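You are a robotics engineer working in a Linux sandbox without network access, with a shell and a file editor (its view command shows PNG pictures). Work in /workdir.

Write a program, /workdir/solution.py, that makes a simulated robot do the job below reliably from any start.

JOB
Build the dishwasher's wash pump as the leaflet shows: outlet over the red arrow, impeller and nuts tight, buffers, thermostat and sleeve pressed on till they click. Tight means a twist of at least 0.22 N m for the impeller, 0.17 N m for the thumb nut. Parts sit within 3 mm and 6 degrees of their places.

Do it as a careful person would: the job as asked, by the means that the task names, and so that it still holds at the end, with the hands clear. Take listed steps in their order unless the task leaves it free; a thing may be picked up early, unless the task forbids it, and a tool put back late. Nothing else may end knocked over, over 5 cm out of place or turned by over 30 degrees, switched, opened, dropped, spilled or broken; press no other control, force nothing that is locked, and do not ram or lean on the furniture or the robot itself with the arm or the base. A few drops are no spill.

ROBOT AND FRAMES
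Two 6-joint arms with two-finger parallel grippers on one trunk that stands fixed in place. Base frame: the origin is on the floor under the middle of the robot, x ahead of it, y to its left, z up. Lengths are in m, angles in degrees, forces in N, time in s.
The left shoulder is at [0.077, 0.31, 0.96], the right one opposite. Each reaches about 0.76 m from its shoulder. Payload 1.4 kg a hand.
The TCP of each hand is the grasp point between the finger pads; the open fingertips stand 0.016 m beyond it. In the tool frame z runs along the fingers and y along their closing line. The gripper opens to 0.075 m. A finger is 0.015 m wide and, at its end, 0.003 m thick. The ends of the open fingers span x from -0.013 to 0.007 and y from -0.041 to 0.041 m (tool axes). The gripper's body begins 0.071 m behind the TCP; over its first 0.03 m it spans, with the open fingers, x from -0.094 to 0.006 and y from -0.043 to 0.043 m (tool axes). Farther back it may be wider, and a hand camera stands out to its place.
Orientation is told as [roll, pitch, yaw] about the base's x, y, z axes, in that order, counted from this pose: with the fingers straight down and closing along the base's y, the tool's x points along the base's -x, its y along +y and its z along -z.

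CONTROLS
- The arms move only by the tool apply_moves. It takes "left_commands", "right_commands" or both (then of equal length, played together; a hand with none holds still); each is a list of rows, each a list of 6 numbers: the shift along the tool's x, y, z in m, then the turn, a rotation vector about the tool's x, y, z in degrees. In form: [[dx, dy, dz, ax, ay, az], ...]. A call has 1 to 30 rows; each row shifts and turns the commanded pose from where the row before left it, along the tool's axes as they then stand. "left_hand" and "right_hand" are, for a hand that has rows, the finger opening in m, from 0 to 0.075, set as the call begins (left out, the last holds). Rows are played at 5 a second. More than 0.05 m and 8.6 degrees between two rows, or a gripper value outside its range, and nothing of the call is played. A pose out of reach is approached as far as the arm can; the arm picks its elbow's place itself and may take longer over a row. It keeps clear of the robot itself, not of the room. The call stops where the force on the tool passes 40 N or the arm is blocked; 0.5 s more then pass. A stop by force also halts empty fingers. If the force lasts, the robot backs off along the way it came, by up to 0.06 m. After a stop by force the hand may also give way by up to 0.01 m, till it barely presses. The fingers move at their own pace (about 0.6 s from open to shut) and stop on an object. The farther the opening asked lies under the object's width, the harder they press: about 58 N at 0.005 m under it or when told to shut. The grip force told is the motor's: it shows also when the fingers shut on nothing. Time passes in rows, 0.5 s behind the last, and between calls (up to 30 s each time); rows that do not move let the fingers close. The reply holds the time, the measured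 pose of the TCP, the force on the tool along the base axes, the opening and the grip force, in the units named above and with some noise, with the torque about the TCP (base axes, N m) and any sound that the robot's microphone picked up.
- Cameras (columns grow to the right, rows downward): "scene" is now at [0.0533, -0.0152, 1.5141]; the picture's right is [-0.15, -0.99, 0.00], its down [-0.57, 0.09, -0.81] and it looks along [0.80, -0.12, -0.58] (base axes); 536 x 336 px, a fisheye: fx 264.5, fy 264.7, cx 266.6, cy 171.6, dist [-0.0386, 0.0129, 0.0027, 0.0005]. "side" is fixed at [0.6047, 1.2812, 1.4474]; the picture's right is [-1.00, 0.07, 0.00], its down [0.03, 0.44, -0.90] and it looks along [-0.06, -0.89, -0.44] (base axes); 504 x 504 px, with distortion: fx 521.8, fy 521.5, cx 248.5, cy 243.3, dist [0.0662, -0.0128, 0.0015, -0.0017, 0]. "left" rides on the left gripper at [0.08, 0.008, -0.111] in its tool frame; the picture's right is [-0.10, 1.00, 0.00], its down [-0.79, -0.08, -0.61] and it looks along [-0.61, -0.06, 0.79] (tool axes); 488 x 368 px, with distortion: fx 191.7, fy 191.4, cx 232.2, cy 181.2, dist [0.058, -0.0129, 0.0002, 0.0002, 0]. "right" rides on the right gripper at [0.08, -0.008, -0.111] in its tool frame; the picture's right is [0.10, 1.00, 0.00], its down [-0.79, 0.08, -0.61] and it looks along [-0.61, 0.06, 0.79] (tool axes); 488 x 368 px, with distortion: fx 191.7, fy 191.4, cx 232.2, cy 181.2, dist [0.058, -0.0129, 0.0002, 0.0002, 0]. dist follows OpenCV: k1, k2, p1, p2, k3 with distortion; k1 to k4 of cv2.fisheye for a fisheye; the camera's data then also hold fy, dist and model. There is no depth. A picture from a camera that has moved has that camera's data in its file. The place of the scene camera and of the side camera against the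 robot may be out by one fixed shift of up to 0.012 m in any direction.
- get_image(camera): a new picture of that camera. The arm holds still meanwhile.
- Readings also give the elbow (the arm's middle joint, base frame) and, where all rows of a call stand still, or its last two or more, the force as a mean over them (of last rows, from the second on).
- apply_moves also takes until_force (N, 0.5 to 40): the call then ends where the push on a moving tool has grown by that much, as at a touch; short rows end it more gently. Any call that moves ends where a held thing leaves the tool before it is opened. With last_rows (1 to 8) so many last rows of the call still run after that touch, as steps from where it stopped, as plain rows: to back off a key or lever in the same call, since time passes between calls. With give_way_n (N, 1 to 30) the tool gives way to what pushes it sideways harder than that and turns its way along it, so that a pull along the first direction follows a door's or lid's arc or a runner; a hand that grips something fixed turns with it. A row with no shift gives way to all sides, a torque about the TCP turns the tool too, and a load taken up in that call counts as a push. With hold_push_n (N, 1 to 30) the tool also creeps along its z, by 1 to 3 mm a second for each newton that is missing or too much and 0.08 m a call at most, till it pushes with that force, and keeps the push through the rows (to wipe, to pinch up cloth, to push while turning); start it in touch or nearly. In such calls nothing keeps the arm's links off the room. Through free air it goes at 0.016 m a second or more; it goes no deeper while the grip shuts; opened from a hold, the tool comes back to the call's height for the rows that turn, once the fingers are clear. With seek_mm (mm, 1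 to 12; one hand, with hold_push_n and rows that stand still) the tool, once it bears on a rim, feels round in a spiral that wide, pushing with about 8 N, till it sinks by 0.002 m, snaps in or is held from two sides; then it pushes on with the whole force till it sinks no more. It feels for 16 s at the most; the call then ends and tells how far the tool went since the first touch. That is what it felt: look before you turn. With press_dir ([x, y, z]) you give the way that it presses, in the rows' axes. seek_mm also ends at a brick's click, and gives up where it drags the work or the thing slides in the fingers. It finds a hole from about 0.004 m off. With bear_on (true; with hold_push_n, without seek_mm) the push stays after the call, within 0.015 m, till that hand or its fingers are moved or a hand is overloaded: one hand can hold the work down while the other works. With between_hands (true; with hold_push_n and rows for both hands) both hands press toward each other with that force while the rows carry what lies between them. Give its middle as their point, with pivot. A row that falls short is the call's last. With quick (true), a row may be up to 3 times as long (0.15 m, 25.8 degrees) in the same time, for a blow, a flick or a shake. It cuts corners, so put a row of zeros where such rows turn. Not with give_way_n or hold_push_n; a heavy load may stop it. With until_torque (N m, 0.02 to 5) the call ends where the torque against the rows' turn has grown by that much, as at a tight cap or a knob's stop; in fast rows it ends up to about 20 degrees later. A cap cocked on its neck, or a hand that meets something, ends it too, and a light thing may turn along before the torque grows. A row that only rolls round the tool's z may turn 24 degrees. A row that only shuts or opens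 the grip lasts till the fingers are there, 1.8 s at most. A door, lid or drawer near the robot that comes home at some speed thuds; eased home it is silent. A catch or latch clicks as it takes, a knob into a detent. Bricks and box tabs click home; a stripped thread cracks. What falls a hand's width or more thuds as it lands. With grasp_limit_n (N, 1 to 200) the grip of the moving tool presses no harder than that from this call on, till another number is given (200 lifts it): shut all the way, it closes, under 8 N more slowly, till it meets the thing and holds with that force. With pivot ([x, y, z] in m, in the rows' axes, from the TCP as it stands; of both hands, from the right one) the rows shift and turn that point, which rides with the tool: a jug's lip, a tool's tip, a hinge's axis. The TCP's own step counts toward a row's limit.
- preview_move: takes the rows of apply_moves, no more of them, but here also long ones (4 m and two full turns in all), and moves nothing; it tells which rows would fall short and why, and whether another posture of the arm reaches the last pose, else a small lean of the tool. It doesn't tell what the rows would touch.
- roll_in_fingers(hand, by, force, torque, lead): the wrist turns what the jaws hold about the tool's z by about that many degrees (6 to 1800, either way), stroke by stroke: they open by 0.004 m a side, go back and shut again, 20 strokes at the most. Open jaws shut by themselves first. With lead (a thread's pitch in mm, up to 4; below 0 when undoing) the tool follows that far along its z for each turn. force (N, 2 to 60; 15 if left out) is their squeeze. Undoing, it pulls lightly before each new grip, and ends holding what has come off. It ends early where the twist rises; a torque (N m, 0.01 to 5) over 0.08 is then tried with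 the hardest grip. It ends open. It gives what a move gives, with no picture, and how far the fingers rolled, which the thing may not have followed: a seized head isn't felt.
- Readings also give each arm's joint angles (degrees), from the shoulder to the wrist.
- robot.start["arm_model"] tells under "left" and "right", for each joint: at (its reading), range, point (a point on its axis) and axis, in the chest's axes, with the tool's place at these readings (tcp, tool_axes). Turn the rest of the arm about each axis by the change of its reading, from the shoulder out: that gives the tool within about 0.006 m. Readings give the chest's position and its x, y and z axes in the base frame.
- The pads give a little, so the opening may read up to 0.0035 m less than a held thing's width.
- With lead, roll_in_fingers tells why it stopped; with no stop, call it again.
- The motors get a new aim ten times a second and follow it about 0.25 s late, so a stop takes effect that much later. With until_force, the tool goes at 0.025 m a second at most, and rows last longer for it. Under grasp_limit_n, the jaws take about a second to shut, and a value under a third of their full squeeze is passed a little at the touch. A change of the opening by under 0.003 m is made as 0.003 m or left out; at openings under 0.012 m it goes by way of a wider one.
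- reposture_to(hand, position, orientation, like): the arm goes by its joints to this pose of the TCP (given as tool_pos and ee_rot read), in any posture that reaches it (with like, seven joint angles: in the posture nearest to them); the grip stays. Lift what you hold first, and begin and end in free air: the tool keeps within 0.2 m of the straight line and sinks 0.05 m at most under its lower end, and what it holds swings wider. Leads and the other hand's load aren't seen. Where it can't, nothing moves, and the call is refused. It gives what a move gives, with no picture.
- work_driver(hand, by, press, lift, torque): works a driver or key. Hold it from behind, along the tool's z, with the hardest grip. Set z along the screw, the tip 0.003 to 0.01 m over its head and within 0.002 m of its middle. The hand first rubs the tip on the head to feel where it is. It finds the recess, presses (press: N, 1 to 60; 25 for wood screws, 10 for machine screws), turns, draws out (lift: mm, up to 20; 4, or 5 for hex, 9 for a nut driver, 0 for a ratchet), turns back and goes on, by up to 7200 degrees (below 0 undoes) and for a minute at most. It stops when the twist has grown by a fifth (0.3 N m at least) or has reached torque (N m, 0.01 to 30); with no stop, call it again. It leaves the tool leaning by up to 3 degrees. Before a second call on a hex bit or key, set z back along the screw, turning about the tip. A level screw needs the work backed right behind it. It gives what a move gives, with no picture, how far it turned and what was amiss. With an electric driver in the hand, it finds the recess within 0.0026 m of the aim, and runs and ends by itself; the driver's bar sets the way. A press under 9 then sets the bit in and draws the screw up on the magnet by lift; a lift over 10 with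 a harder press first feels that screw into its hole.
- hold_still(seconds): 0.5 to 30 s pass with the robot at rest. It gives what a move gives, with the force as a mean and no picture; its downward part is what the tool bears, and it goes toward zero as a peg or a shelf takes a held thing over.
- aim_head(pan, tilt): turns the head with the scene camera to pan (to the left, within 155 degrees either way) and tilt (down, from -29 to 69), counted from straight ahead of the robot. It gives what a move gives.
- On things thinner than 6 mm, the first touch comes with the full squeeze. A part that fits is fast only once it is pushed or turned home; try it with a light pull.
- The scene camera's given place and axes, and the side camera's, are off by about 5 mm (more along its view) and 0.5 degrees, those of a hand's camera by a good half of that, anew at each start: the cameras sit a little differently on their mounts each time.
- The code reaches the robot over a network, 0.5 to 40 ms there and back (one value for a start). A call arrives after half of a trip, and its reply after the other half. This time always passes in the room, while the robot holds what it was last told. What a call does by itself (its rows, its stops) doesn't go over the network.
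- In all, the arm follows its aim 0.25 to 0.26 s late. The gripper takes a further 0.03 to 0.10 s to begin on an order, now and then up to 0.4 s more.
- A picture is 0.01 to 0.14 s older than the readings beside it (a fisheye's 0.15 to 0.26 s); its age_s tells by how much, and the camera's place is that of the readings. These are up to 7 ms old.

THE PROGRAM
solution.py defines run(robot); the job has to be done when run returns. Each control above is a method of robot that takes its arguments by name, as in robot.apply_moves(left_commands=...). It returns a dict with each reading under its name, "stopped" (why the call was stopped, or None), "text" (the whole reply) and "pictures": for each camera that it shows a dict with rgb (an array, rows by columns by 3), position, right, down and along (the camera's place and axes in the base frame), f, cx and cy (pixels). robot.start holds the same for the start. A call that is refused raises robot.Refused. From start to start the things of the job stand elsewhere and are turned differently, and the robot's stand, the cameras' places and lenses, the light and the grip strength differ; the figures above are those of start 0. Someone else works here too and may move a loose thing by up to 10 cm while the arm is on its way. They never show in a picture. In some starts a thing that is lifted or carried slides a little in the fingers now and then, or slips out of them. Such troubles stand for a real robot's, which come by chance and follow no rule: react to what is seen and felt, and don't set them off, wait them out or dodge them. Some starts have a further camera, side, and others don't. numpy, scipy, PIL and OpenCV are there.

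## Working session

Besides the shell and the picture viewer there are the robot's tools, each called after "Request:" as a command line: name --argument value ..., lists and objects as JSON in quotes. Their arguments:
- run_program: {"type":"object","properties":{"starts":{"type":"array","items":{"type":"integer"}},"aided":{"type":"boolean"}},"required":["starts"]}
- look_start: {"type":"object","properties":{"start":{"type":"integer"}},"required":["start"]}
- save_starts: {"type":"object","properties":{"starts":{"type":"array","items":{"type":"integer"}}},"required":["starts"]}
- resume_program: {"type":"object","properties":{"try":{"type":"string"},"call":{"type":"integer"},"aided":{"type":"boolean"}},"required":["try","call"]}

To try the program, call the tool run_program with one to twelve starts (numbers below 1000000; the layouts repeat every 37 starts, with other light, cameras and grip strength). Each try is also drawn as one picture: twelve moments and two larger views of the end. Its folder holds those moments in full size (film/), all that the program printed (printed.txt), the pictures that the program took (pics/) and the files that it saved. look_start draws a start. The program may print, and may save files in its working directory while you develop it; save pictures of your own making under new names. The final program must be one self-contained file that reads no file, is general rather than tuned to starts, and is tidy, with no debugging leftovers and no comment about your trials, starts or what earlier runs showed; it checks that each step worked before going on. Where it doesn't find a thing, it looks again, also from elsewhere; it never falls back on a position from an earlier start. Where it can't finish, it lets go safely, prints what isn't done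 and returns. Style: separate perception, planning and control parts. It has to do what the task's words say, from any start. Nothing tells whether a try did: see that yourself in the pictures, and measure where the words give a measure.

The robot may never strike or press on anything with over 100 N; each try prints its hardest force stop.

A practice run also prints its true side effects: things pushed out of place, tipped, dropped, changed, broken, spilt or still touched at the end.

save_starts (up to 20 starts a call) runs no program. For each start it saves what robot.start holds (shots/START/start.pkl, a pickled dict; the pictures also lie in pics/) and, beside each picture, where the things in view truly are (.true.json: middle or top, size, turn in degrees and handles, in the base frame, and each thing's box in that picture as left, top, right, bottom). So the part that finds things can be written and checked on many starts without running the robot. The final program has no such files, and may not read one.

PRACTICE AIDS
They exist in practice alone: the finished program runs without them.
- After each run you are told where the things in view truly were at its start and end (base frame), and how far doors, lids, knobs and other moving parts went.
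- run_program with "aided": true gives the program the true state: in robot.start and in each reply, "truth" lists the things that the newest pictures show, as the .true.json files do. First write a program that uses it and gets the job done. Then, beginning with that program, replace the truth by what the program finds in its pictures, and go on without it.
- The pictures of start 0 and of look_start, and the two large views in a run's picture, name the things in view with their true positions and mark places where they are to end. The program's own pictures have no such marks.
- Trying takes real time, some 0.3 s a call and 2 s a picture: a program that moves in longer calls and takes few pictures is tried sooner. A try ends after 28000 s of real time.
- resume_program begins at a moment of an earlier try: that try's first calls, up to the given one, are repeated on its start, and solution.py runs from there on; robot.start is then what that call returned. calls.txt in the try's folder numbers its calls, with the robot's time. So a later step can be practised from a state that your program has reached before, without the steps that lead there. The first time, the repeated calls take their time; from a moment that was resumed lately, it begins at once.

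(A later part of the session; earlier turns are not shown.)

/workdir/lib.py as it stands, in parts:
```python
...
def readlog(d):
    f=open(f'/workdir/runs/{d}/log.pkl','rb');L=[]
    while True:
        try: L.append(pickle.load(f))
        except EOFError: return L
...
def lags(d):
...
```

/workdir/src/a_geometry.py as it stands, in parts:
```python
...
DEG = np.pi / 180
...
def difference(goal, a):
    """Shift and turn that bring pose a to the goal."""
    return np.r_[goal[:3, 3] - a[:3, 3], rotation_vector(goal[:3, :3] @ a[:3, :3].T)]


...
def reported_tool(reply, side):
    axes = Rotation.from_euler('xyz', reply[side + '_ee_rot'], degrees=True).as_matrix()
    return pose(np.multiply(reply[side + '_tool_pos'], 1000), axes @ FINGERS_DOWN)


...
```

```bash
cd /workdir && cat src/d_vision.py
```

```text
# =============================================================================================
# Perception: fitting the models to pictures
# =============================================================================================

EDGE_SPACING = 2.5  # pixels between sample points
EDGE_CONTRAST = 9.  # colour step per pixel at which an edge counts half
DIRECTIONS = 8
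SEEN = .42  # least quality of a fit that is believed
GONE = .27  # merit under which a thing that should show is taken to be elsewhere
Samples = namedtuple('Samples', 'thing points tangents')


def tone(rgb):
    """Brightness, redness and blueness, as logarithms."""
    return np.log(rgb + 12) @ np.float32([[1 / 3, 1, 0], [1 / 3, -1, -1], [1 / 3, 0, 1]])


class View:
    """A picture with its lens, prepared for edge search."""

    def __init__(self, picture, camera):
        self.camera, self.rgb = camera, picture['rgb'].astype(np.float32)
        self.focal = np.array([picture['f'], picture.get('fy', picture['f'])])
        self.centre = np.array([picture['cx'], picture['cy']])
        self.fisheye = picture.get('model') == 'fisheye'
        self.lens = picture.get('dist', np.zeros(5))
        self.size = np.array(self.rgb.shape[1::-1])
        self.tones, self.responses = tone(self.rgb), {}
        brightness = cv2.GaussianBlur(self.rgb.mean(axis=2), (0, 0), 1.5)
        self.contrast = EDGE_CONTRAST * (.35 + brightness / 170) / self.softness()

    def softness(self, extra=1.5):
        """Width of the picture's edges in pixels, from how little a further blur flattens them."""
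        grey = self.rgb.mean(axis=2)
        sharp, soft = (np.hypot(cv2.Sobel(image, -1, 1, 0), cv2.Sobel(image, -1, 0, 1))
                       for image in (grey, cv2.GaussianBlur(grey, (0, 0), extra)))
        crests = (soft > np.percentile(soft, 93)) & (sharp >= cv2.blur(sharp, (3, 3)) * 1.04)
        ratio = np.clip(np.median(soft[crests] / sharp[crests]), .4, .85)
        return extra * ratio / np.sqrt(1 - ratio ** 2)

    def project(self, points):
        """Pixels of points given in the camera's frame."""
        x, y, z = np.moveaxis(points, -1, 0)
        k = self.lens
        if self.fisheye:
            r = np.hypot(x, y) + 1e-9
            angle = np.arctan2(r, z)
            scale = angle * np.polyval([k[3], k[2], k[1], k[0], 1], angle ** 2) / r
            return np.stack([x * scale, y * scale], -1) * self.focal + self.centre
        a, b = x / np.maximum(z, 1), y / np.maximum(z, 1)
        r2 = np.minimum(a * a + b * b, 4)
        scale = np.polyval([k[4], k[1], k[0], 1], r2) + 2 * k[2] * b + 2 * k[3] * a
        plane = np.stack([a * scale + k[3] * r2, b * scale + k[2] * r2], -1)
        return plane * self.focal + self.centre

    def contains(self, pixels, border=4):
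        return np.all((pixels > border) & (pixels < self.size - 1 - border), axis=-1)

    def read(self, image, pixels, blend=cv2.INTER_LINEAR):
        return cv2.remap(image, pixels.astype(np.float32), None, blend,
                         borderMode=cv2.BORDER_REPLICATE)

    def likeness(self, patch):
        """How well each pixel agrees with a patch's colour, from 0 to 1."""
        if patch not in self.responses:
            wanted = tone(np.float32(patch.colour))
            leeway = np.float32([patch.gloss, .05, .07]) + np.float32([0, .2, .22]) * abs(wanted)
            miss = np.sum(np.square((self.tones - wanted) / leeway), axis=-1)
            self.responses[patch] = 1 / (1 + np.square(miss / 6))
        return self.responses[patch]

    def response(self, blur):
        """How much each pixel looks like an edge, for each direction of its normal."""
        if blur not in self.responses and blur:
            kernel = np.ones((int(blur) * 2 - 1,) * 2, np.uint8)
            self.responses[blur] = np.array([
                cv2.GaussianBlur(cv2.dilate(layer, kernel), (0, 0), blur * .6)
                for layer in self.response(0)])
        elif blur not in self.responses:
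            du, dv = (cv2.Sobel(self.rgb, cv2.CV_32F, a, 1 - a) / 8 for a in (1, 0))
            angles = np.arange(DIRECTIONS) * np.pi / DIRECTIONS
            steps = np.array([norm(du * np.float32(np.cos(a)) + dv * np.float32(np.sin(a)))
                              for a in angles])
            steps = np.maximum(steps - np.roll(steps, DIRECTIONS // 2, axis=0), 0)
            around = cv2.GaussianBlur(steps.max(axis=0), (0, 0), 2.5)
            self.responses[0] = steps / (steps + (self.contrast + around) * .6)
        return self.responses[blur]

    def edge_score(self, pixels, normals, blur):
        """Summed edge response for each of several placings of the same sample points."""
        layer = np.round(bearing(normals.T).T / np.pi * DIRECTIONS).astype(int) % DIRECTIONS
        pixels = np.clip(pixels, 0, self.size - 1) + layer[..., None] * (0, self.size[1])
        return self.read(self.response(blur).reshape(-1, self.size[0]), pixels).sum(axis=1)

    def nearest_edges(self, pixels, normals, width):
        """Distance along each normal to the likeliest edge, and how far to trust it."""
        reach = int(2 * width + 1) + .5
        steps = np.arange(-reach, reach + .1, .5)
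        across = pixels[:, None] + steps[:, None] * normals[:, None]
        along = (normals[:, ::-1] * (1, -1))[:, None]
        profile = sum(self.read(self.rgb, across + s * along, cv2.INTER_CUBIC) for s in (-1, 0, 1))
        slope = norm(profile[:, 2:] - profile[:, :-2]) / 3
        before, here, after, steps = slope[:, :-2], slope[:, 1:-1], slope[:, 2:], steps[2:-2]
        contrast = self.read(self.contrast, pixels[None])[0]
        merit = ((here >= before) & (here > after)) * here / (here + 2 * contrast[:, None])
        merit = merit * np.exp(-.5 * (steps / width) ** 2)
        best = np.arange(len(pixels)), merit.argmax(axis=1)
        a, b, c = before[best], here[best], after[best]
        offsets = steps[best[1]] + .5 * np.clip(.5 * (a - c) / (a - 2 * b + c - 1e-9), -1, 1)
        strength = (merit[best] > 0) * b ** 2 / (b ** 2 + contrast ** 2)
        return offsets, strength / (1 + (offsets / (.8 * width)) ** 2) ** 2


class Fitter:
    """Moves the world's estimate till the models' edges lie on those of one picture."""

    def __init__(self, world, view):
        self.world, self.view = world, view
        self.random = np.random.default_rng(0)

    def hidden(self, points, eye, ignore=None):
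        """Which of the points (in the room) are behind a thing or a gripper?"""
        world = self.world
        result = np.zeros(len(points), bool)
        centre = points.mean(axis=0)
        sight, extent = centre - eye, norm(points - centre).max()
        for thing in world.found():
            if thing is not ignore:
                local = inverse(world.pose(thing))
                middle = transform(world.pose(thing), thing.shape.middle) - eye
                miss = norm(middle - sight * np.clip(middle @ sight / (sight @ sight), 0, 1))
                if miss < extent + np.hypot(thing.shape.radius, thing.shape.height / 2):
                    result |= thing.shape.hides(transform(local, points), transform(local, eye))
        for hand in world.hands.values():
            tool = inverse(world.pose(hand))
            own = self.view.camera.parent is hand
            for hull, shift in gripper_pieces(hand.opening, with_camera=not own):
                local = shift @ tool
                result |= hull.hides(transform(local, points), transform(local, eye), .8)
        return result

    def sample(self, things):
        """The edge points of these things that should be in the picture."""
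        world, view = self.world, self.view
        eye, found = world.place(view.camera), []
        for thing in things:
            here = world.pose(thing)
            points, tangents = thing.shape.edges(transform(inverse(here), eye),
                                                 EDGE_SPACING / view.focal[0])
            seen = transform(world.relative(thing, view.camera), points)
            keep = view.contains(view.project(seen)) & (seen[:, 2] > .45 * norm(seen))
            if keep.any() and len(thing.shape.tubes):
                keep[keep] = ~self.hidden(transform(here, points[keep]), eye)
            if keep.sum() >= 8:
                found.append(Samples(thing, points[keep], tangents[keep]))
        return found

    def linearise(self, samples, state):
        """Pixels and normals of the samples, and their change with each thing's own twist."""
        known, result = {}, []
        camera, camera_slope = self.view.camera.locate(state, known)
        for thing, points, tangents in samples:
            here, slope = thing.locate(state, known)
            points = transform(here, points)
            centre = points.mean(axis=0)
            seen = transform(inverse(camera), points)
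            pixels, *shifted = self.view.project(seen + np.r_[[0 * X], camera[:3, :3] * .1][:, None])
            flow = np.stack(shifted, -1) * 10 - pixels[..., None] * 10
            along = np.einsum('nij,nj->ni', flow, tangents @ here[:3, :3].T)
            normals = along[:, ::-1] * (-1, 1) / (norm(along)[:, None] + 1e-9)
            flow = np.concatenate([flow, np.cross((points - centre)[:, None], flow)], axis=2)
            result.append((pixels, normals, flow, twist_at(centre) @ (slope - camera_slope),
                           self.model_error(points - centre, centre - camera[:3, 3])))
        return result

    def model_error(self, offsets, sight):
        """Covariance of the twist by which even a perfect fit of a thing may be off."""
        pixel = norm(sight) / self.view.focal[0]
        size, direction = np.sqrt(np.mean(norm(offsets) ** 2)), sight / norm(sight)
        depth = (.08 + .08 * pixel) / size * norm(sight)
        error = np.diag(np.repeat([(.05 + .1 * pixel) ** 2, ((.1 + .15 * pixel) / size) ** 2], 3))
        error[:3, :3] += np.outer(direction, direction) * depth ** 2
        return error

    def search(self, samples):
        """The likeliest state within the uncertainty, found without gradients."""
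        world, view = self.world, self.view
        pixels, normals, flows, slopes, _ = zip(*self.linearise(samples, world.state))
        slope = np.vstack(slopes)
        shared = world.covariance @ slope.T
        values, vectors = np.linalg.eigh(slope @ shared)
        values, vectors = values[values > 1e-12], vectors[:, values > 1e-12]
        root = vectors * np.sqrt(values)
        flow = np.concatenate([f @ root[6 * k:6 * k + 6] for k, f in enumerate(flows)])
        every = max(1, len(flow) // 250)
        pixels, normals = np.concatenate(pixels)[::every], np.concatenate(normals)[::every]
        flow = flow[::every].reshape(2 * len(pixels), -1)
        _, sizes, modes = np.linalg.svd(flow, full_matrices=False)
        sizes = sizes / np.sqrt(len(pixels))
        if sizes[0] < .6:
            return world.state
        modes, sizes = modes[sizes > .3][:8], sizes[sizes > .3][:8]
        flow = (flow @ modes.T).T.astype(np.float32)

        def best_of(tries, blur, count):
            moved = pixels + (tries.astype(np.float32) @ flow).reshape(len(tries), -1, 2)
            score = view.edge_score(moved, normals, blur) * every - .5 * norm(tries) ** 2
            return tries[np.argsort(-score)[:count]]

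        blur = next((b for b in (1, 2, 3) if np.prod(np.maximum(2.5 * sizes / b, 1)) < 3000), 5)
        count = int(np.clip(np.prod(np.maximum(3 * sizes / blur, 1)), 60, 5000))
        tries = self.random.normal(size=(count, len(sizes))) * np.minimum(sizes / blur, 1.25)
        tries = best_of(np.r_[tries, 0 * tries[:1]], blur, 16)
        for blur, step in [(b, b) for b in (5, 3, 3, 2, 2, 1, 1) if b <= blur] + [(0, .6), (0, .35)]:
            noise = self.random.normal(size=(len(tries), 20, len(sizes)))
            noise[:, 0] = 0
            near = tries[:, None] + noise * np.minimum(.7 * step / sizes, .7)
            tries = best_of(near.reshape(-1, len(sizes)), blur, 12)
        return world.state + shared @ (vectors / np.sqrt(values)) @ (tries[0] @ modes)

    def fit(self, things):
        """Updates the world; returns the quality (0 to 1) of each thing that is in view."""
        world = self.world
        samples = self.sample(things)
        if not samples:
            return {}
        prior, state = world.state, self.search(samples)
        if state is not prior:
            world.state, world.known = state, {}
            samples = self.sample(things) or samples
            world.state, world.known = prior, {}
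        for width in (1.6, 1.3, 1.1, 1., 1.):
            size = 6 * len(samples)
            information, pull, slopes, quality = np.zeros((size, size)), np.zeros(size), [], {}
            for k, (pixels, normals, flow, slope, error) in enumerate(self.linearise(samples, state)):
                offsets, weights = self.view.nearest_edges(pixels, normals, width)
                quality[samples[k].thing] = weights.mean()
                weights *= np.clip((weights.mean() - SEEN) / .12 + .7, 0, 1) / .4 ** 2
                rows = np.einsum('ni,nij->nj', normals, flow)
                block, own = rows.T @ (rows * weights[:, None]), slice(6 * k, 6 * k + 6)
                damping = np.linalg.inv(np.eye(6) + block @ error)
                information[own, own] = damping @ block
                pull[own] = damping @ rows.T @ (weights * offsets)
                slopes.append(slope)
            slope = np.vstack(slopes)
            shared = world.covariance @ slope.T
            gain = shared @ np.linalg.inv(np.eye(size) + information @ slope @ shared)
            state = prior + gain @ (pull + information @ slope @ (state - prior))
        world.correct(state, world.covariance - gain @ information @ shared.T)
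        return quality
```

```bash
cd /workdir && grep -E 'slinger|sleeve' runs/0*/notes.txt | grep -E 'grip' | cut -c1-170 | head -40; ls runs | tr '\n' ' '; export OMP_NUM_THREADS=1; cat > q1.py <<'E'
from lib import *
L=readlog('012_start2')
for n in list(range(595,600))+list(range(616,662)):
    name,kw,r=L[n]
    if name=='apply_moves': print(n,{k:v for k,v in kw.items() if 'commands' not in k},r['left_grip_width'],r['left_finger_force'],r['left_torque'],r['clock'])
E
python q1.py | tail -32
```

```text
runs/010_start15/notes.txt:  46   60.7 at grip slinger [0.5  0.36 0.93] [ 0.52  0.   -2.39]
runs/010_start15/notes.txt:  48   63.5 gripped slinger 13.70 11.20
runs/011_start15/notes.txt:  45   61.1 at grip slinger [-0.73 -0.19 -0.71] [ 0.9   0.19 -2.83]
runs/011_start15/notes.txt:  46   63.0 gripped slinger 10.30 7.20
runs/011_start21/notes.txt: 106  168.4 at grip sleeve [-0.03  0.02 -1.48] [-0.13 -0.1   0.19]
runs/011_start21/notes.txt: 107  169.1 at grip sleeve [ 0.06 -0.07 -1.57] [-0.14 -0.11  0.18]
runs/011_start21/notes.txt: 108  169.9 at grip sleeve [0.75 0.02 1.18] [-0.15 -0.23  0.  ]
runs/011_start21/notes.txt: 110  173.2 gripped sleeve 22.00 7.40
runs/011_start4/notes.txt:  41   60.7 at grip slinger [ 1.03 -0.22  1.94] [ 0.27  0.27 -0.71]
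runs/011_start4/notes.txt:  42   61.5 at grip slinger [ 0.43 -0.08  1.15] [ 0.34  0.36 -0.11]
runs/011_start4/notes.txt:  43   62.2 at grip slinger [-0.37 -0.35  0.34] [0.26 0.56 0.59]
runs/011_start4/notes.txt:  44   63.9 gripped slinger 15.30 5.10
runs/012_start15/notes.txt:  56   70.8 at grip slinger [ 0.82 -0.09 -0.02] [0.18 0.06 0.2 ]
runs/012_start15/notes.txt:  57   72.0 gripped slinger 12.90 2.40
runs/012_start2/notes.txt:  88  106.3 at grip slinger [ 2.18  0.79 -0.6 ] [-0.01 -0.2   1.24]
runs/012_start2/notes.txt:  89  107.3 gripped slinger 13.70 2.20
003_start1 004_start1 005_start1 006_start1 007_start2 007_start3 008_start11 008_start15 008_start20 008_start22 008_start29 008_start31 008_start33 008_start8 009_start15 009_start2 009_start29 009_start3 010_start15 010_start2 010_start29 010_start3 011_start15 011_start21 011_start3 011_start4 011_start7 012_start15 012_start2 012_start3 012_start7 625 {} 0.0511 15.8 [0.04, -0.07, 0.11] 754.2
626 {} 0.0511 15.6 [-0.04, -0.21, 0.05] 757.0
627 {'left_hand': 0.0611} 0.0612 0.2 [0.07, -0.02, 0.02] 758.3
629 {} 0.0612 0.1 [-0.04, -0.02, -0.04] 764.7
630 {'left_hand': 0.0, 'grasp_limit_n': 16} 0.0511 16.0 [-0.08, -0.09, 0.02] 766.4
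631 {} 0.0511 15.7 [-0.14, -0.05, 0.03] 769.1
632 {} 0.0511 16.1 [0.06, -0.18, 0.05] 771.9
633 {} 0.0511 15.9 [0.02, 0.01, 0.09] 774.6
634 {'left_hand': 0.0611} 0.0612 0.1 [-0.01, -0.04, 0.03] 775.8
636 {} 0.0612 0.1 [0.02, 0.02, -0.01] 782.0
637 {'left_hand': 0.0, 'grasp_limit_n': 16} 0.0511 12.9 [0.06, 0.06, -0.04] 783.6
638 {} 0.0511 12.9 [0.14, 0.09, 0.02] 786.3
639 {} 0.0511 13.4 [0.03, -0.11, 0.05] 789.0
640 {} 0.0511 13.0 [0.0, -0.11, 0.08] 791.8
641 {'left_hand': 0.0611} 0.0612 0.0 [-0.01, -0.05, 0.03] 792.7
643 {} 0.0612 0.1 [0.01, -0.02, -0.01] 799.0
644 {'left_hand': 0.0, 'grasp_limit_n': 16} 0.0515 11.1 [-0.04, -0.1, 0.01] 800.8
645 {} 0.0515 11.2 [0.15, -0.03, 0.05] 803.5
646 {} 0.0515 11.3 [-0.01, -0.08, 0.09] 806.2
647 {} 0.0515 11.3 [-0.02, -0.06, 0.03] 809.0
648 {'left_hand': 0.0615} 0.0612 0.1 [0.06, 0.03, 0.08] 809.9
650 {} 0.0612 0.1 [0.04, -0.06, -0.04] 816.2
651 {'left_hand': 0.0, 'grasp_limit_n': 16} 0.0515 12.0 [-0.01, -0.11, -0.06] 817.9
652 {} 0.0515 11.9 [0.04, -0.03, 0.04] 820.6
653 {} 0.0515 12.3 [0.05, -0.05, 0.07] 823.4
654 {} 0.0515 12.0 [0.0, 0.0, 0.02] 826.1
655 {'left_hand': 0.0615} 0.0612 0.0 [-0.02, -0.04, 0.04] 827.3
657 {} 0.0612 0.0 [0.04, -0.03, 0.0] 833.6
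658 {'left_hand': 0.0, 'grasp_limit_n': 16} 0.0515 11.9 [0.02, -0.07, -0.01] 835.1
659 {} 0.0515 12.2 [0.01, 0.04, 0.14] 837.8
660 {} 0.0476 10.1 [-0.02, 0.03, 0.16] 840.6
661 {} 0.0257 0.9 [-0.04, 0.04, 0.03] 842.6
```

```bash
cd /workdir && sed -n '/STEP 7/,/range/p' runs/012_start15/notes.txt | grep -v creep | cut -c1-170 | head -30; echo; grep -n -B14 -A22 'left the tool' runs/012_start7/notes.txt | grep -v creep | cut -c1-170 | head -50; cat todo.json; grep -l 'left the tool' runs/*/notes.txt
```

```text
 371  421.8 STEP 7 impeller 810.04 58.23
 371  421.8 plan impeller right 19.67 motor lean 29.00
 373  426.5 refit left tray 0.35 0.75 [ 1.92  3.16  0.13 -0.14  0.04  0.04]
 373  426.5 look right {impeller:0.69}
 375  427.9 look right {impeller:0.65}
 380  432.4 at grip impeller [0.55 0.78 0.22] [ 0.95 -0.01 -1.3 ]
 381  433.9 gripped impeller 50.90 20.60
 383  435.2 look right {impeller:0.49}
 383  435.2 in hand [-2.66  0.06 -0.57] [ 0.6  -0.83  1.96]
 384  438.4 cut stopped in row 5 (right hand): the held thing left the tool; the commanded pose is now the measured one []
 385  439.1 TROUBLE stopped in row 5 (right hand): the held thing left the tool; the commanded pose is now the measured one
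 391  449.8 refit left tray 0.25 0.76 [-1.1  -4.79  0.23  0.07  0.07 -0.09]
 391  449.8 look left {}
 392  449.8 refit capacitor 0.41 0.61 [ 0.77 -0.42  0.    0.02 -0.01 -0.  ]
 392  449.8 look right {}
 392  449.8 survey missing []
 392  449.8 plan impeller right 20.00 motor lean 29.00
 395  460.4 lost impeller 0.10
 395  460.4 look right {impeller:0.10}
 396  460.4 lost impeller 0.10
 396  460.4 look right {impeller:0.10}
 396  460.4 plan impeller left 19.53 motor lean 29.00
 399  472.5 look left {impeller:0.59}
 401  474.0 look left {impeller:0.45}
 407  478.9 at grip impeller [-0.77 -0.46 -0.02] [0.08 1.65 0.08]
 408  480.6 gripped impeller 51.30 20.60
 410  481.7 look left {impeller:0.50}
 410  481.7 in hand [-0.98 -0.12 -0.51] [-0.02  2.06 -0.53]
 412  487.8 look left {impeller:0.51 motor:0.62}
 413  487.8 look right {impeller:0.34 motor:-1.00}

99-  94  113.7 look right {housing:0.47}
100-  96  115.1 turns housing [-3.51 -3.94 -4.05] [ 0.66 -0.34 -0.32]
101-  96  115.1 look right {housing:0.47}
108- 103  120.9 at grip housing [-0.76  0.11 -0.59] [-0.57 -0.88 -1.97]
109- 104  122.0 gripped housing 29.10 55.20
110- 106  123.2 look right {housing:0.40}
111- 106  123.2 in hand [ 1.55 -0.18  1.01] [ 0.97 -0.43  1.28]
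112- 107  126.1 SOUND heard thud
113: 107  126.1 cut stopped in row 7 (right hand): the held thing left the tool; the commanded pose is now the measured one []
114: 109  127.6 TROUBLE stopped in row 7 (right hand): the held thing left the tool; the commanded pose is now the measured one
115- 115  137.6 look left {}
116- 116  137.6 refit thermostat 0.20 0.67 [-0.68  3.48  0.01 -0.   -0.01  0.95]
117- 116  137.6 refit buffer 0.31 0.52 [-0.31 -1.57  0.01 -0.02  0.   -0.47]
118- 116  137.6 refit nut 0.26 0.55 [-0.34  3.42 -0.01 -0.04  0.02  0.1 ]
119- 116  137.6 look right {}
120- 116  137.6 turns housing [-2.51 -3.87 -3.92] [ 0.23 -0.11 -0.12]
121- 116  137.6 survey missing []
122- 116  137.6 plan housing right 20.78 motor lean 29.00
123- 118  143.6 turns housing [-2.81 -3.44 -4.25] [ 0.71 -0.03 -0.68]
124- 118  143.6 look right {housing:0.47}
125- 120  144.8 refit capacitor 0.30 0.44 [-0.57 -0.77 -0.01  0.01 -0.   -2.64]
126- 120  144.8 turns housing [-3.32 -3.6  -4.26] [ 0.88  0.1  -0.98]
127- 120  144.8 look right {housing:0.48}
134- 127  151.1 at grip housing [-0.06 -1.07 -1.49] [ 0.42  1.32 -2.55]
135- 128  152.2 gripped housing 29.10 55.00
136- 130  153.3 look right {housing:0.36}
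{"15":[3,4,5,6,7,8],"7":[4,11,12,15,16,17],"3":[0,1,2,4,8,9,10,11,13],"2":[0,3,4,5,6,7]}
runs/011_start15/notes.txt
runs/012_start15/notes.txt
runs/012_start2/notes.txt
runs/012_start7/notes.txt
```

```bash
cd /workdir && export OMP_NUM_THREADS=1; cat > q1.py <<'E'
from lib import *
for d in ('012_start15','012_start7'):
  L=readlog(d)
  for n,(name,kw,r) in enumerate(L):
    if 'left the tool' in str(r.get('stopped')):
        side='left' if 'left hand' in r['stopped'] else 'right'
        for m in range(n-4,n+2):
            name,kw,r=L[m]
            if name=='apply_moves': print(d,m,{k:(v if 'commands' not in k else len(v)) for k,v in kw.items()},r[side+'_grip_width'],r[side+'_finger_force'],r[side+'_tool_pos'],r[side+'_ee_rot'],r['clock'],r.get('heard'))
        print(np.array(L[n][1][side+'_commands'])[:12]*[1000,1000,1000,1,1,1]); print(L[n][2]['text'][:600])
E
python q1.py
```

```text
012_start15 380 {'right_commands': 2} 0.0635 0.0 [0.4538, 0.1265, 0.767] [0.5, -28.3, 48.6] 432.4 None
012_start15 381 {'right_commands': 2, 'right_hand': 0.0, 'grasp_limit_n': 25} 0.0509 20.6 [0.4532, 0.1262, 0.7661] [0.6, -28.1, 48.7] 433.9 None
012_start15 382 {'right_commands': 3} 0.0509 20.8 [0.4557, 0.1233, 0.8001] [0.5, -28.1, 48.6] 435.2 None
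012_start15 384 {'right_commands': 14} 0.0232 0.1 [0.4421, 0.1081, 0.9214] [0.7, -28.3, 48.8] 438.4 None
[[  3.07   0.45 -13.13  -0.04   1.24   0.03]
 [-20.05  -1.11 -43.27   0.11  -1.22  -0.02]
 [-12.63   1.15 -39.44  -0.31  -0.    -0.  ]
 [ -6.25   0.43 -19.72  -0.     0.     0.  ]
 [ -1.58   0.11  -5.13  -0.     0.02   0.  ]
 [  9.   -15.77   0.22  -0.89   0.57  -1.94]
 [ 20.19 -33.55 -12.08  -2.22   0.5   -4.54]
 [ 26.39 -26.92 -13.55  -2.26  -0.16  -4.44]
 [ 30.79 -19.08 -14.42  -2.14  -0.82  -4.37]
 [ 16.49  -5.98  -7.48  -0.98  -0.65  -2.17]
 [  4.46  -1.15  -2.02  -0.25  -0.2   -0.58]
 [ 15.18   1.16  23.89  -1.15   1.53   0.66]]
clock: 438.4
left_tool_pos: [0.2447, 0.5036, 0.9877]
left_ee_rot: [0.2, -11.9, 34.8]
left_ft_force: [-0.4, -0.1, -0.7]
left_torque: [-0.03, 0.02, -0.03]
left_grip_width: 0.0308
left_finger_force: 0.0
left_joint angles: [-47.3, -0.8, 0.0, 102.7, 66.4, 87.6, -12.2]
left_elbow: [0.071, 0.312, 1.2239]
right_tool_pos: [0.4421, 0.1081, 0.9214]
right_ee_rot: [0.7, -28.3, 48.8]
right_ft_force: [0.9, -0.4, 0.1]
right_torque: [-0.03, 0.03, 0.0]
right_grip_width: 0.0232
right_finger_force: 0.1
right_joint angles: [46.5, 54.5, 0.0, 40.1, 57.1, 88.2, -2.0]
right_elbow: [0.222, -0.1302, 1.113]
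right joints 
012_start7 103 {'right_commands': 1} 0.0409 0.0 [0.5833, -0.1137, 0.8341] [-2.7, -34.9, 35.7] 120.9 None
012_start7 104 {'right_commands': 2, 'right_hand': 0.0, 'grasp_limit_n': 50} 0.0291 55.2 [0.5836, -0.1133, 0.8344] [-2.9, -34.9, 35.9] 122.0 None
012_start7 105 {'right_commands': 3} 0.0291 55.0 [0.5812, -0.1155, 0.8609] [-2.2, -33.8, 35.2] 123.2 None
012_start7 107 {'right_commands': 23, 'left_commands': 23} 0.0 31.7 [0.5749, -0.1028, 0.9602] [-2.3, -34.0, 36.1] 126.1 thud
[[ -1.91   0.28  -5.7   -0.16   0.66   0.09]
 [-11.89  -0.55 -18.01   0.    -0.    -0.  ]
 [-22.8   -1.05 -34.54   0.    -0.    -0.  ]
 [ -0.41   0.12  -1.67  -0.48   1.98   0.26]
 [ -3.04  -0.14  -4.6   -0.     0.     0.  ]
 [ -7.83   7.79 -12.18   0.36  -1.44  -0.57]
 [ -6.94  40.72  -0.95  -1.26  -0.24  -1.45]
 [ -5.37  40.69  -1.78  -1.28  -0.28  -1.43]
 [ -3.81  40.57  -2.61  -1.3   -0.31  -1.42]
 [ -2.27  40.36  -3.42  -1.33  -0.35  -1.39]
 [ -0.75  40.08  -4.22  -1.36  -0.38  -1.37]
 [  0.75  39.72  -5.    -1.39  -0.4   -1.35]]
clock: 126.1
left_tool_pos: [0.3026, 0.4596, 0.988]
left_ee_rot: [6.3, -26.3, -5.4]
left_ft_force: [-0.6, 0.2, -0.1]
left_torque: [0.0, -0.03, -0.04]
left_grip_width: 0.0389
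left_finger_force: 0.1
left_joint angles: [-34.9, -11.0, 0.0, 113.9, 52.5, 78.4, -36.3]
left_elbow: [0.0349, 0.2831, 1.2189]
right_tool_pos: [0.5749, -0.1028, 0.9602]
right_ee_rot: [-2.3, -34.0, 36.1]
right_ft_force: [-2.4, -1.7, -1.9]
right_torque: [0.01, 0.02, -0.01]
right_grip_width: 0.0
right_finger_force: 31.7
right_joint angles: [20.0, 44.5, 0.0, 51.1, 51.0, 83.3, -13.4]
right_elbow: [0.2529, -0.2298, 1.1479]
left jo
```

```bash
cd /workdir && grep -E 'STEP|TROUBLE|FAILED|RESULT|poke|SOUND|plan|gripped|cut|eased' runs/012_start3/notes.txt | cut -c1-150 | head -70
```

```text
  20   31.2 gripped motor 7.80 48.80
  39   55.1 STEP 0 buffer 92.48 11.92
  39   55.1 plan buffer right 19.20 motor lean 36.00
  51   67.4 gripped buffer 19.20 33.70
  78   92.8 SOUND heard snap
  80   94.7 eased [-1.2 -1.4  0.2]
  87   98.7 RESULT buffer merit 0.56 [ 0.11 -0.29  1.84] [-3.37  5.32  0.17] z 10.14
  87   98.7 poke buffer left lean 20.78
 108  126.5 cut stopped in row 4 (left hand): the arm was blocked (hand on something outside); the commanded pose is now the measured one []
 109  127.2 TROUBLE stopped in row 4 (left hand): the arm was blocked (hand on something outside); the commanded pose is now the measured one
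 114  136.6 poke buffer left lean 15.52
 134  162.2 cut stopped in row 4 (left hand): the arm was blocked (hand on something outside); the commanded pose is now the measured one []
 135  163.0 TROUBLE stopped in row 4 (left hand): the arm was blocked (hand on something outside); the commanded pose is now the measured one
 140  172.4 poke buffer left lean 13.40
 161  198.9 cut stopped in row 4 (left hand): the arm was blocked (hand on something outside); the commanded pose is now the measured one []
 162  199.6 TROUBLE stopped in row 4 (left hand): the arm was blocked (hand on something outside); the commanded pose is now the measured one
 167  209.2 poke buffer left lean 13.04
 188  235.6 cut stopped in row 4 (left hand): the arm was blocked (hand on something outside); the commanded pose is now the measured one []
 189  236.3 TROUBLE stopped in row 4 (left hand): the arm was blocked (hand on something outside); the commanded pose is now the measured one
 194  245.7 poke buffer left lean 8.36
 214  271.0 cut stopped in row 4 (left hand): the arm was blocked (hand on something outside); the commanded pose is now the measured one []
 215  271.7 TROUBLE stopped in row 4 (left hand): the arm was blocked (hand on something outside); the commanded pose is now the measured one
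 220  281.1 poke buffer left lean 8.92
 238  305.5 cut stopped in row 4 (left hand): the arm was blocked (hand on something outside); the commanded pose is now the measured one []
 239  306.3 TROUBLE stopped in row 4 (left hand): the arm was blocked (hand on something outside); the commanded pose is now the measured one
 244  315.8 poke buffer left lean 8.98
 266  342.7 cut stopped in row 4 (left hand): the arm was blocked (hand on something outside); the commanded pose is now the measured one []
 267  343.4 TROUBLE stopped in row 4 (left hand): the arm was blocked (hand on something outside); the commanded pose is now the measured one
 272  353.3 poke buffer left lean 9.03
 291  378.1 cut stopped in row 4 (left hand): the arm was blocked (hand on something outside); the commanded pose is now the measured one []
 292  378.8 TROUBLE stopped in row 4 (left hand): the arm was blocked (hand on something outside); the commanded pose is now the measured one
 292  378.8 FAILED 0 stopped in row 4 (left hand): the arm was blocked (hand on something outside); the commanded pose is now the measured one
 297  388.4 STEP 1 buffer 553.02 33.35
 297  388.4 plan buffer left 18.05 motor lean 8.00
 307  403.8 gripped buffer 22.10 33.30
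 310  412.8 SOUND heard pop
 333  437.8 SOUND heard snap
 335  439.6 eased [-0.5  0.7  0.2]
 342  443.3 RESULT buffer merit 0.54 [ 1.15 -0.12  0.08] [-0.94  3.68  0.01] z 8.38
 342  443.3 STEP 2 capacitor 644.95 39.40
 342  443.3 plan capacitor left 18.11 motor lean 42.00
 352  458.9 gripped capacitor 27.20 27.60
 379  489.0 eased [ 1.3 -0.5 -2.3]
 386  493.0 RESULT capacitor merit 0.42 [-0.74  2.03 -0.24] [-1.76 -0.67  0.01] z 8.06
 386  493.0 STEP 4 seal plate 727.91 45.31
 386  493.0 plan seal plate left 17.42 motor lean 29.00
 397  505.0 gripped seal plate 29.00 43.50
 427  534.1 eased [ 1.1 -0.5 -0.9]
 434  538.1 RESULT seal plate merit 0.69 [-0.89  0.04  0.61] [-0.08  0.15 -0.  ] z 62.61
 434  538.1 STEP 8 gasket 815.20 50.52
 434  538.1 plan gasket left 16.33 seal plate lean 29.00
 441  549.1 gripped gasket 4.60 12.70
 466  568.1 RESULT gasket merit 0.49 [ 0.67 -0.67  5.49] [-1.78 -1.47 -0.01] z 72.66
 466  568.1 poke gasket left lean 16.83
 481  583.7 eased [-0.8  1.2  0.5]
 487  586.4 RESULT gasket merit 0.70 [0.85 0.02 4.29] [ 2.97 -0.36  0.03] z 71.44
 487  586.4 poke gasket right lean 16.02
 508  611.2 eased [2.8 3.  0.2]
 512  614.0 RESULT gasket merit 0.65 [-0.79 -0.61  2.56] [-2.    1.45  0.03] z 69.73
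 512  614.0 poke gasket left lean 14.70
 536  644.4 eased [-3.1  1.8 -0.2]
 540  646.8 RESULT gasket merit 0.52 [-0.37 -0.28  0.52] [ 1.72  1.17 -0.01] z 67.69
 540  646.8 STEP 9 heater tube 1006.34 64.53
 540  646.8 plan heater tube left 22.26 seal plate lean 15.00
 553  660.2 gripped heater tube 71.40 26.30
 576  683.0 eased [-2.2  2.2 -1.5]
 583  686.7 RESULT heater tube merit 0.68 [-0.03  0.06 -0.65] [0.59 0.4  0.  ] z 66.51
 583  686.7 STEP 10 guide ring 1082.70 69.98
 583  686.7 plan guide ring left 18.93 heater tube lean 15.00
 600  702.8 gripped guide ring 71.50 16.80
```

```bash
cd /workdir && sed -n '/STEP 6/,/STEP 7/p' runs/012_start15/notes.txt | grep -E 'steer|press|eased|RESULT|THREADED|down|gripped' | cut -c1-150 | tail -42; sed -n '/STEP 8/,$p' runs/012_start15/notes.txt | grep -E 'RESULT|poke|eased' | cut -c1-150
```

```text
 262  299.3 gripped spring seal 20.50 35.10
 268  305.8 steer 32.20 h 33.01 [-1.42  1.9 ] [-0.8  -1.58  0.  ] [-6.2  5.6 -0.4]
 271  307.4 steer 29.20 h 26.88 [-0.33  0.23] [-1.29 -1.68  0.01] [ 5.3 -3.8  0.5]
 274  308.7 steer 26.40 h 25.48 [ 0.24 -0.07] [-1.38 -1.18  0.01] [ 0.9 -0.4  0.1]
 275  309.7 steer 22.98 h 22.79 [-0.04 -0.6 ] [-0.82 -0.55  0.  ] [-2.2  2.2 -0.9]
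 276  310.7 steer 20.29 h 21.15 [-0.62  0.59] [-0.43 -0.12  0.  ] [ 3.1 -2.9  1.4]
 277  311.6 steer 17.79 h 19.73 [-1.54  1.14] [-0.1   0.29 -0.  ] [ 4.3 -2.7  2.8]
 277  311.6 THREADED spring seal
 278  312.5 steer 11.73 h 17.88 [-1.92  1.67] [ 0.22  0.74 -0.  ] [ 4.9 -2.7  4.9]
 279  313.5 steer 9.88 h 17.58 [-1.88  1.58] [ 0.5   1.07 -0.  ] [ 3.3 -1.4  5.3]
 291  329.5 down 16.39
 292  330.8 press 3.00 [ 2.06 -1.24  7.6 ] [ 1.33  0.38 -0.43] [-0.04 -0.16  0.13]
 293  331.7 eased [ 0.2 -1.  -0.9]
 300  335.7 RESULT spring seal merit 0.71 [ 0.48 -0.39 18.93] [-0.9   1.05 -0.01] z 97.43
 310  351.8 gripped spring seal 21.70 32.80
 311  352.7 steer 10.86 h 17.97 [-0.3   0.57] [-0.35  1.37 -0.01] [3.9 3.  5.3]
 312  353.6 steer 9.97 h 17.05 [0.22 0.29] [-0.32  1.22 -0.01] [-2.1 -1.8  5.6]
 313  354.6 steer 9.05 h 17.17 [-0.11  0.57] [-0.3   1.28 -0.01] [-0.7 -0.6  4.6]
 325  370.6 down 17.11
 326  371.9 press 3.00 [-2.57 -1.79  5.  ] [ 1.01 -0.79 -0.38] [ 0.11 -0.16 -0.17]
 327  373.2 press 4.87 [-3.07 -2.32  5.93] [ 0.7  -0.34 -0.77] [-0.02 -0.12 -0.1 ]
 328  374.6 press 6.34 [-1.42 -1.02  8.63] [ 0.59 -0.2  -1.27] [-0.06 -0.09 -0.03]
 329  375.9 press 7.34 [-0.13 -0.4   9.4 ] [ 0.6  -0.53 -2.37] [-0.04 -0.02 -0.1 ]
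 330  377.2 press 8.34 [-0.98 -0.53 10.69] [ 0.51 -0.32 -2.87] [-0.1  -0.02 -0.09]
 331  378.3 eased [-4.5 -3.1  0.4]
 336  381.9 RESULT spring seal merit 0.56 [ 0.78 -0.35 16.45] [0.37 0.54 0.  ] z 94.95
 345  391.4 gripped spring seal 21.70 33.30
 346  392.3 steer 8.28 h 16.54 [-0.89 -0.59] [0.32 0.62 0.  ] [-4.1 -3.4  1.7]
 358  408.3 down 15.39
 359  409.6 press 3.00 [2.79 1.88 6.78] [0.51 0.59 0.11] [ 0.16 -0.2   0.01]
 360  411.0 press 6.31 [ 0.5   0.47 10.01] [ 0.93 -0.59 -0.68] [ 0.09 -0.11 -0.11]
 361  412.3 press 8.80 [-0.73 -0.28 11.26] [-0.15  0.1  -2.48] [ 0.12 -0.17  0.06]
 362  413.7 press 10.87 [-0.94 -0.23 12.42] [ 0.07 -0.45 -5.81] [-0.04 -0.1  -0.03]
 363  415.0 press 12.55 [ 0.78  0.68 12.69] [ -0.97  -0.9  -14.24] [-0.15  0.23 -0.01]
 364  416.3 press 14.14 [ 1.8   1.28 16.71] [ -0.12   0.07 -18.84] [-0.15  0.06  0.06]
 366  418.2 eased [-1.7 -0.5 -0.9]
 371  421.8 RESULT spring seal merit 0.61 [ 0.14 -0.31  0.01] [1.21 0.2  0.01] z 78.51
 540  671.2 RESULT gasket merit 0.61 [-0.98  0.07  5.84] [-1.82  0.59  0.01] z 72.97
 540  671.2 poke gasket left lean 22.35
 557  689.1 eased [-6.7  4.  -0.6]
 563  691.7 RESULT gasket merit 0.45 [-0.49  0.56  5.41] [2.45 2.12 0.03] z 72.54
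 563  691.7 poke gasket right lean 14.29
 585  717.9 eased [-1.4 -0.2  0.8]
 589  720.2 RESULT gasket merit 0.64 [-1.23 -1.39  2.83] [-1.39 -0.12  0.01] z 69.96
 589  720.2 poke gasket left lean 22.77
 612  750.5 eased [-3.4  2.3  0.5]
 616  753.0 RESULT gasket merit 0.46 [-0.51 -0.73  1.33] [2.62 2.03 0.04] z 68.45
 616  753.0 poke gasket right lean 14.46
 634  779.7 eased [-2.2 -0.6  0.6]
 638  782.0 RESULT gasket merit 0.63 [-1.07 -0.89  1.85] [-1.01  0.98 -0.  ] z 68.97
```

```bash
cd /workdir && sed -n '/STEP 0/,/STEP 1/p' runs/012_start3/notes.txt | grep -E 'press|cut|SOUND' | cut -c1-130 | sed -n '1,40p'; export OMP_NUM_THREADS=1; cat > q1.py <<'E'
from lib import *
for n,h,cmd,r in lags('012_start3'):
    if 100<n<110: print(n,h,difference(cmd,reported_tool(r,h))[:3],difference(cmd,reported_tool(r,h))[3:]/DEG,r[h+'_ft_force'],r[h+'_joint angles'],r['stopped'])
E
python q1.py
```

```text
  75   88.8 press 3.00 [-0.23 -0.15  6.89] [-0.54 -0.41 -0.72] [-0.09  0.2  -0.09]
  76   90.2 press 6.50 [-1.33 -0.87 11.76] [-1.06 -0.86 -1.64] [ 0.02  0.26 -0.11]
  77   91.5 press 10.00 [-1.88 -1.77 16.56] [-1.77 -0.57 -2.68] [ 0.09  0.35 -0.01]
  78   92.8 SOUND heard snap
  78   92.8 press 13.50 [-1.22 -2.24 18.74] [-3.17 -0.2  -4.56] [0.47 0.53 0.18]
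 101  117.2 press 3.00 [ 3.45 -3.12  6.07] [-1.19  0.13 -4.86] [ 0.26  0.15 -0.04]
 102  118.6 press 6.50 [-2.55  2.08  9.01] [-1.12  0.95 -5.94] [0.37 0.26 0.02]
 103  119.9 press 10.00 [-2.08  1.41 13.03] [-1.2   0.71 -6.71] [ 0.41  0.25 -0.06]
 104  121.2 press 13.50 [-0.15  0.25 18.15] [-1.81  1.11 -8.32] [ 0.29  0.21 -0.07]
 105  122.6 press 17.00 [ 0.75 -0.47 21.06] [-1.56  1.08 -8.13] [ 0.21  0.3  -0.03]
 106  123.9 press 20.50 [-1.34  1.53 24.74] [-2.56  0.84 -9.41] [ 0.35  0.44 -0.17]
 107  125.2 press 24.00 [-0.45  0.56 27.77] [ -3.67   2.65 -12.95] [0.48 1.14 0.  ]
 108  126.5 cut stopped in row 4 (left hand): the arm was blocked (hand on something outside); the commanded pose is now the measu
 127  153.1 press 3.00 [ 0.42 -0.53  4.02] [-2.54  1.48 -4.68] [ 0.57  0.43 -0.13]
 128  154.4 press 6.50 [-0.36  0.17  9.73] [-2.44  1.89 -5.78] [ 0.63  0.51 -0.07]
 129  155.7 press 10.00 [-0.98  1.21 14.43] [-3.04  1.9  -6.56] [ 0.69  0.49 -0.11]
 130  157.1 press 13.50 [-0.97  0.84 18.04] [-2.91  1.99 -7.46] [ 0.82  0.68 -0.04]
 131  158.4 press 17.00 [-0.58  0.21 21.8 ] [-3.21  2.07 -8.06] [ 0.86  0.73 -0.01]
 132  159.7 press 20.50 [ 0.28 -0.33 25.89] [ -5.05   3.69 -10.46] [ 1.09  0.95 -0.06]
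 133  161.1 press 23.87 [ 0.01 -0.47 29.04] [ -6.15   4.86 -14.99] [ 1.43  1.31 -0.03]
 134  162.2 cut stopped in row 4 (left hand): the arm was blocked (hand on something outside); the commanded pose is now the measu
 154  189.7 press 3.00 [ 1.3  -0.85  4.43] [-1.46  1.37 -3.47] [ 0.27  0.24 -0.04]
 155  191.1 press 6.50 [ 2.51 -1.76 10.26] [-1.49  1.76 -4.46] [ 0.25  0.35 -0.02]
 156  192.4 press 10.00 [ 1.3  -0.56 13.97] [-1.59  1.9  -5.54] [0.25 0.36 0.03]
 157  193.7 press 13.50 [ 1.28 -0.38 18.23] [-2.03  1.93 -6.24] [0.36 0.33 0.03]
 158  195.1 press 17.00 [-0.57  0.64 21.25] [-2.45  2.7  -7.96] [0.4  0.37 0.05]
 159  196.4 press 20.50 [-0.8   0.91 24.52] [-3.18  3.38 -8.69] [0.52 0.61 0.07]
 160  197.8 press 24.00 [-0.49  0.27 28.39] [ -5.25   4.32 -13.19] [ 0.94  0.88 -0.04]
 161  198.9 cut stopped in row 4 (left hand): the arm was blocked (hand on something outside); the commanded pose is now the measu
 181  226.4 press 3.00 [-0.1   0.23  5.91] [-0.9   1.61 -3.48] [0.41 0.28 0.06]
 182  227.7 press 6.50 [-0.75  0.85 10.55] [-1.49  1.53 -4.77] [ 0.46  0.35 -0.03]
 183  229.0 press 10.00 [ 1.55 -1.49 15.41] [-1.64  1.7  -5.35] [0.48 0.38 0.05]
 184  230.4 press 13.50 [ 0.36 -0.05 18.79] [-2.01  1.99 -6.34] [ 0.53  0.51 -0.01]
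 185  231.7 press 17.00 [ 0.11 -0.24 22.4 ] [-2.96  2.84 -7.76] [0.57 0.57 0.08]
 186  233.1 press 20.50 [-0.59  0.7  26.17] [-4.57  3.35 -9.45] [ 0.83  0.75 -0.01]
 187  234.4 press 23.77 [ 0.17 -0.45 28.74] [ -5.58   5.18 -14.56] [1.12 1.1  0.07]
 188  235.6 cut stopped in row 4 (left hand): the arm was blocked (hand on something outside); the commanded pose is now the measu
 207  261.7 press 3.00 [ 1.82 -1.67  5.23] [-1.51  2.2  -3.33] [0.33 0.36 0.03]
 208  263.0 press 6.50 [ 0.92 -0.75  9.37] [-2.    2.09 -4.62] [ 0.39  0.43 -0.01]
 209  264.4 press 10.00 [-0.75  0.43 14.37] [-2.01  2.55 -5.6 ] [ 0.44  0.51 -0.05]
101 left [ -5.74   8.07 -18.57] [ 2.11  1.78 -0.02] [3.9, -3.9, 5.2] [43.2, 67.8, 0.0, 42.3, 68.5, 68.9, -70.2] None
102 left [-10.01  13.51 -36.15] [ 3.33  2.75 -0.13] [-3.4, 1.8, 9.4] [43.1, 67.9, 0.0, 42.3, 68.5, 68.9, -70.2] None
103 left [-15.63  19.41 -50.08] [ 4.77  3.9  -0.33] [-2.0, 2.1, 12.3] [43.1, 68.0, 0.0, 42.2, 68.6, 69.0, -70.3] None
104 left [-20.68  25.82 -63.33] [ 6.39  5.22 -0.36] [-0.2, 0.3, 17.1] [43.1, 67.5, 0.0, 43.4, 67.7, 68.9, -70.3] None
105 left [-26.42  32.4  -76.57] [ 7.91  6.04 -0.5 ] [0.8, -1.1, 21.2] [43.1, 67.7, 0.0, 43.2, 67.8, 68.7, -70.3] None
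106 left [-32.33  39.43 -88.59] [ 9.21  7.18 -0.64] [-1.8, 1.8, 25.0] [43.2, 67.9, 0.0, 43.1, 68.0, 68.7, -70.4] None
107 left [-36.96  45.15 -98.56] [10.42  7.66 -0.87] [0.2, 0.6, 28.0] [43.0, 68.4, 0.0, 43.1, 68.2, 68.3, -70.4] None
108 left [ -44.24   52.49 -119.61] [12.35  8.72 -1.26] [-0.9, 1.2, 5.0] [43.0, 67.4, 0.0, 43.1, 68.0, 67.9, -70.3] stopped in row 4 (left hand): the arm was blocked (hand on something outside); the commanded pose is now the measured one
```

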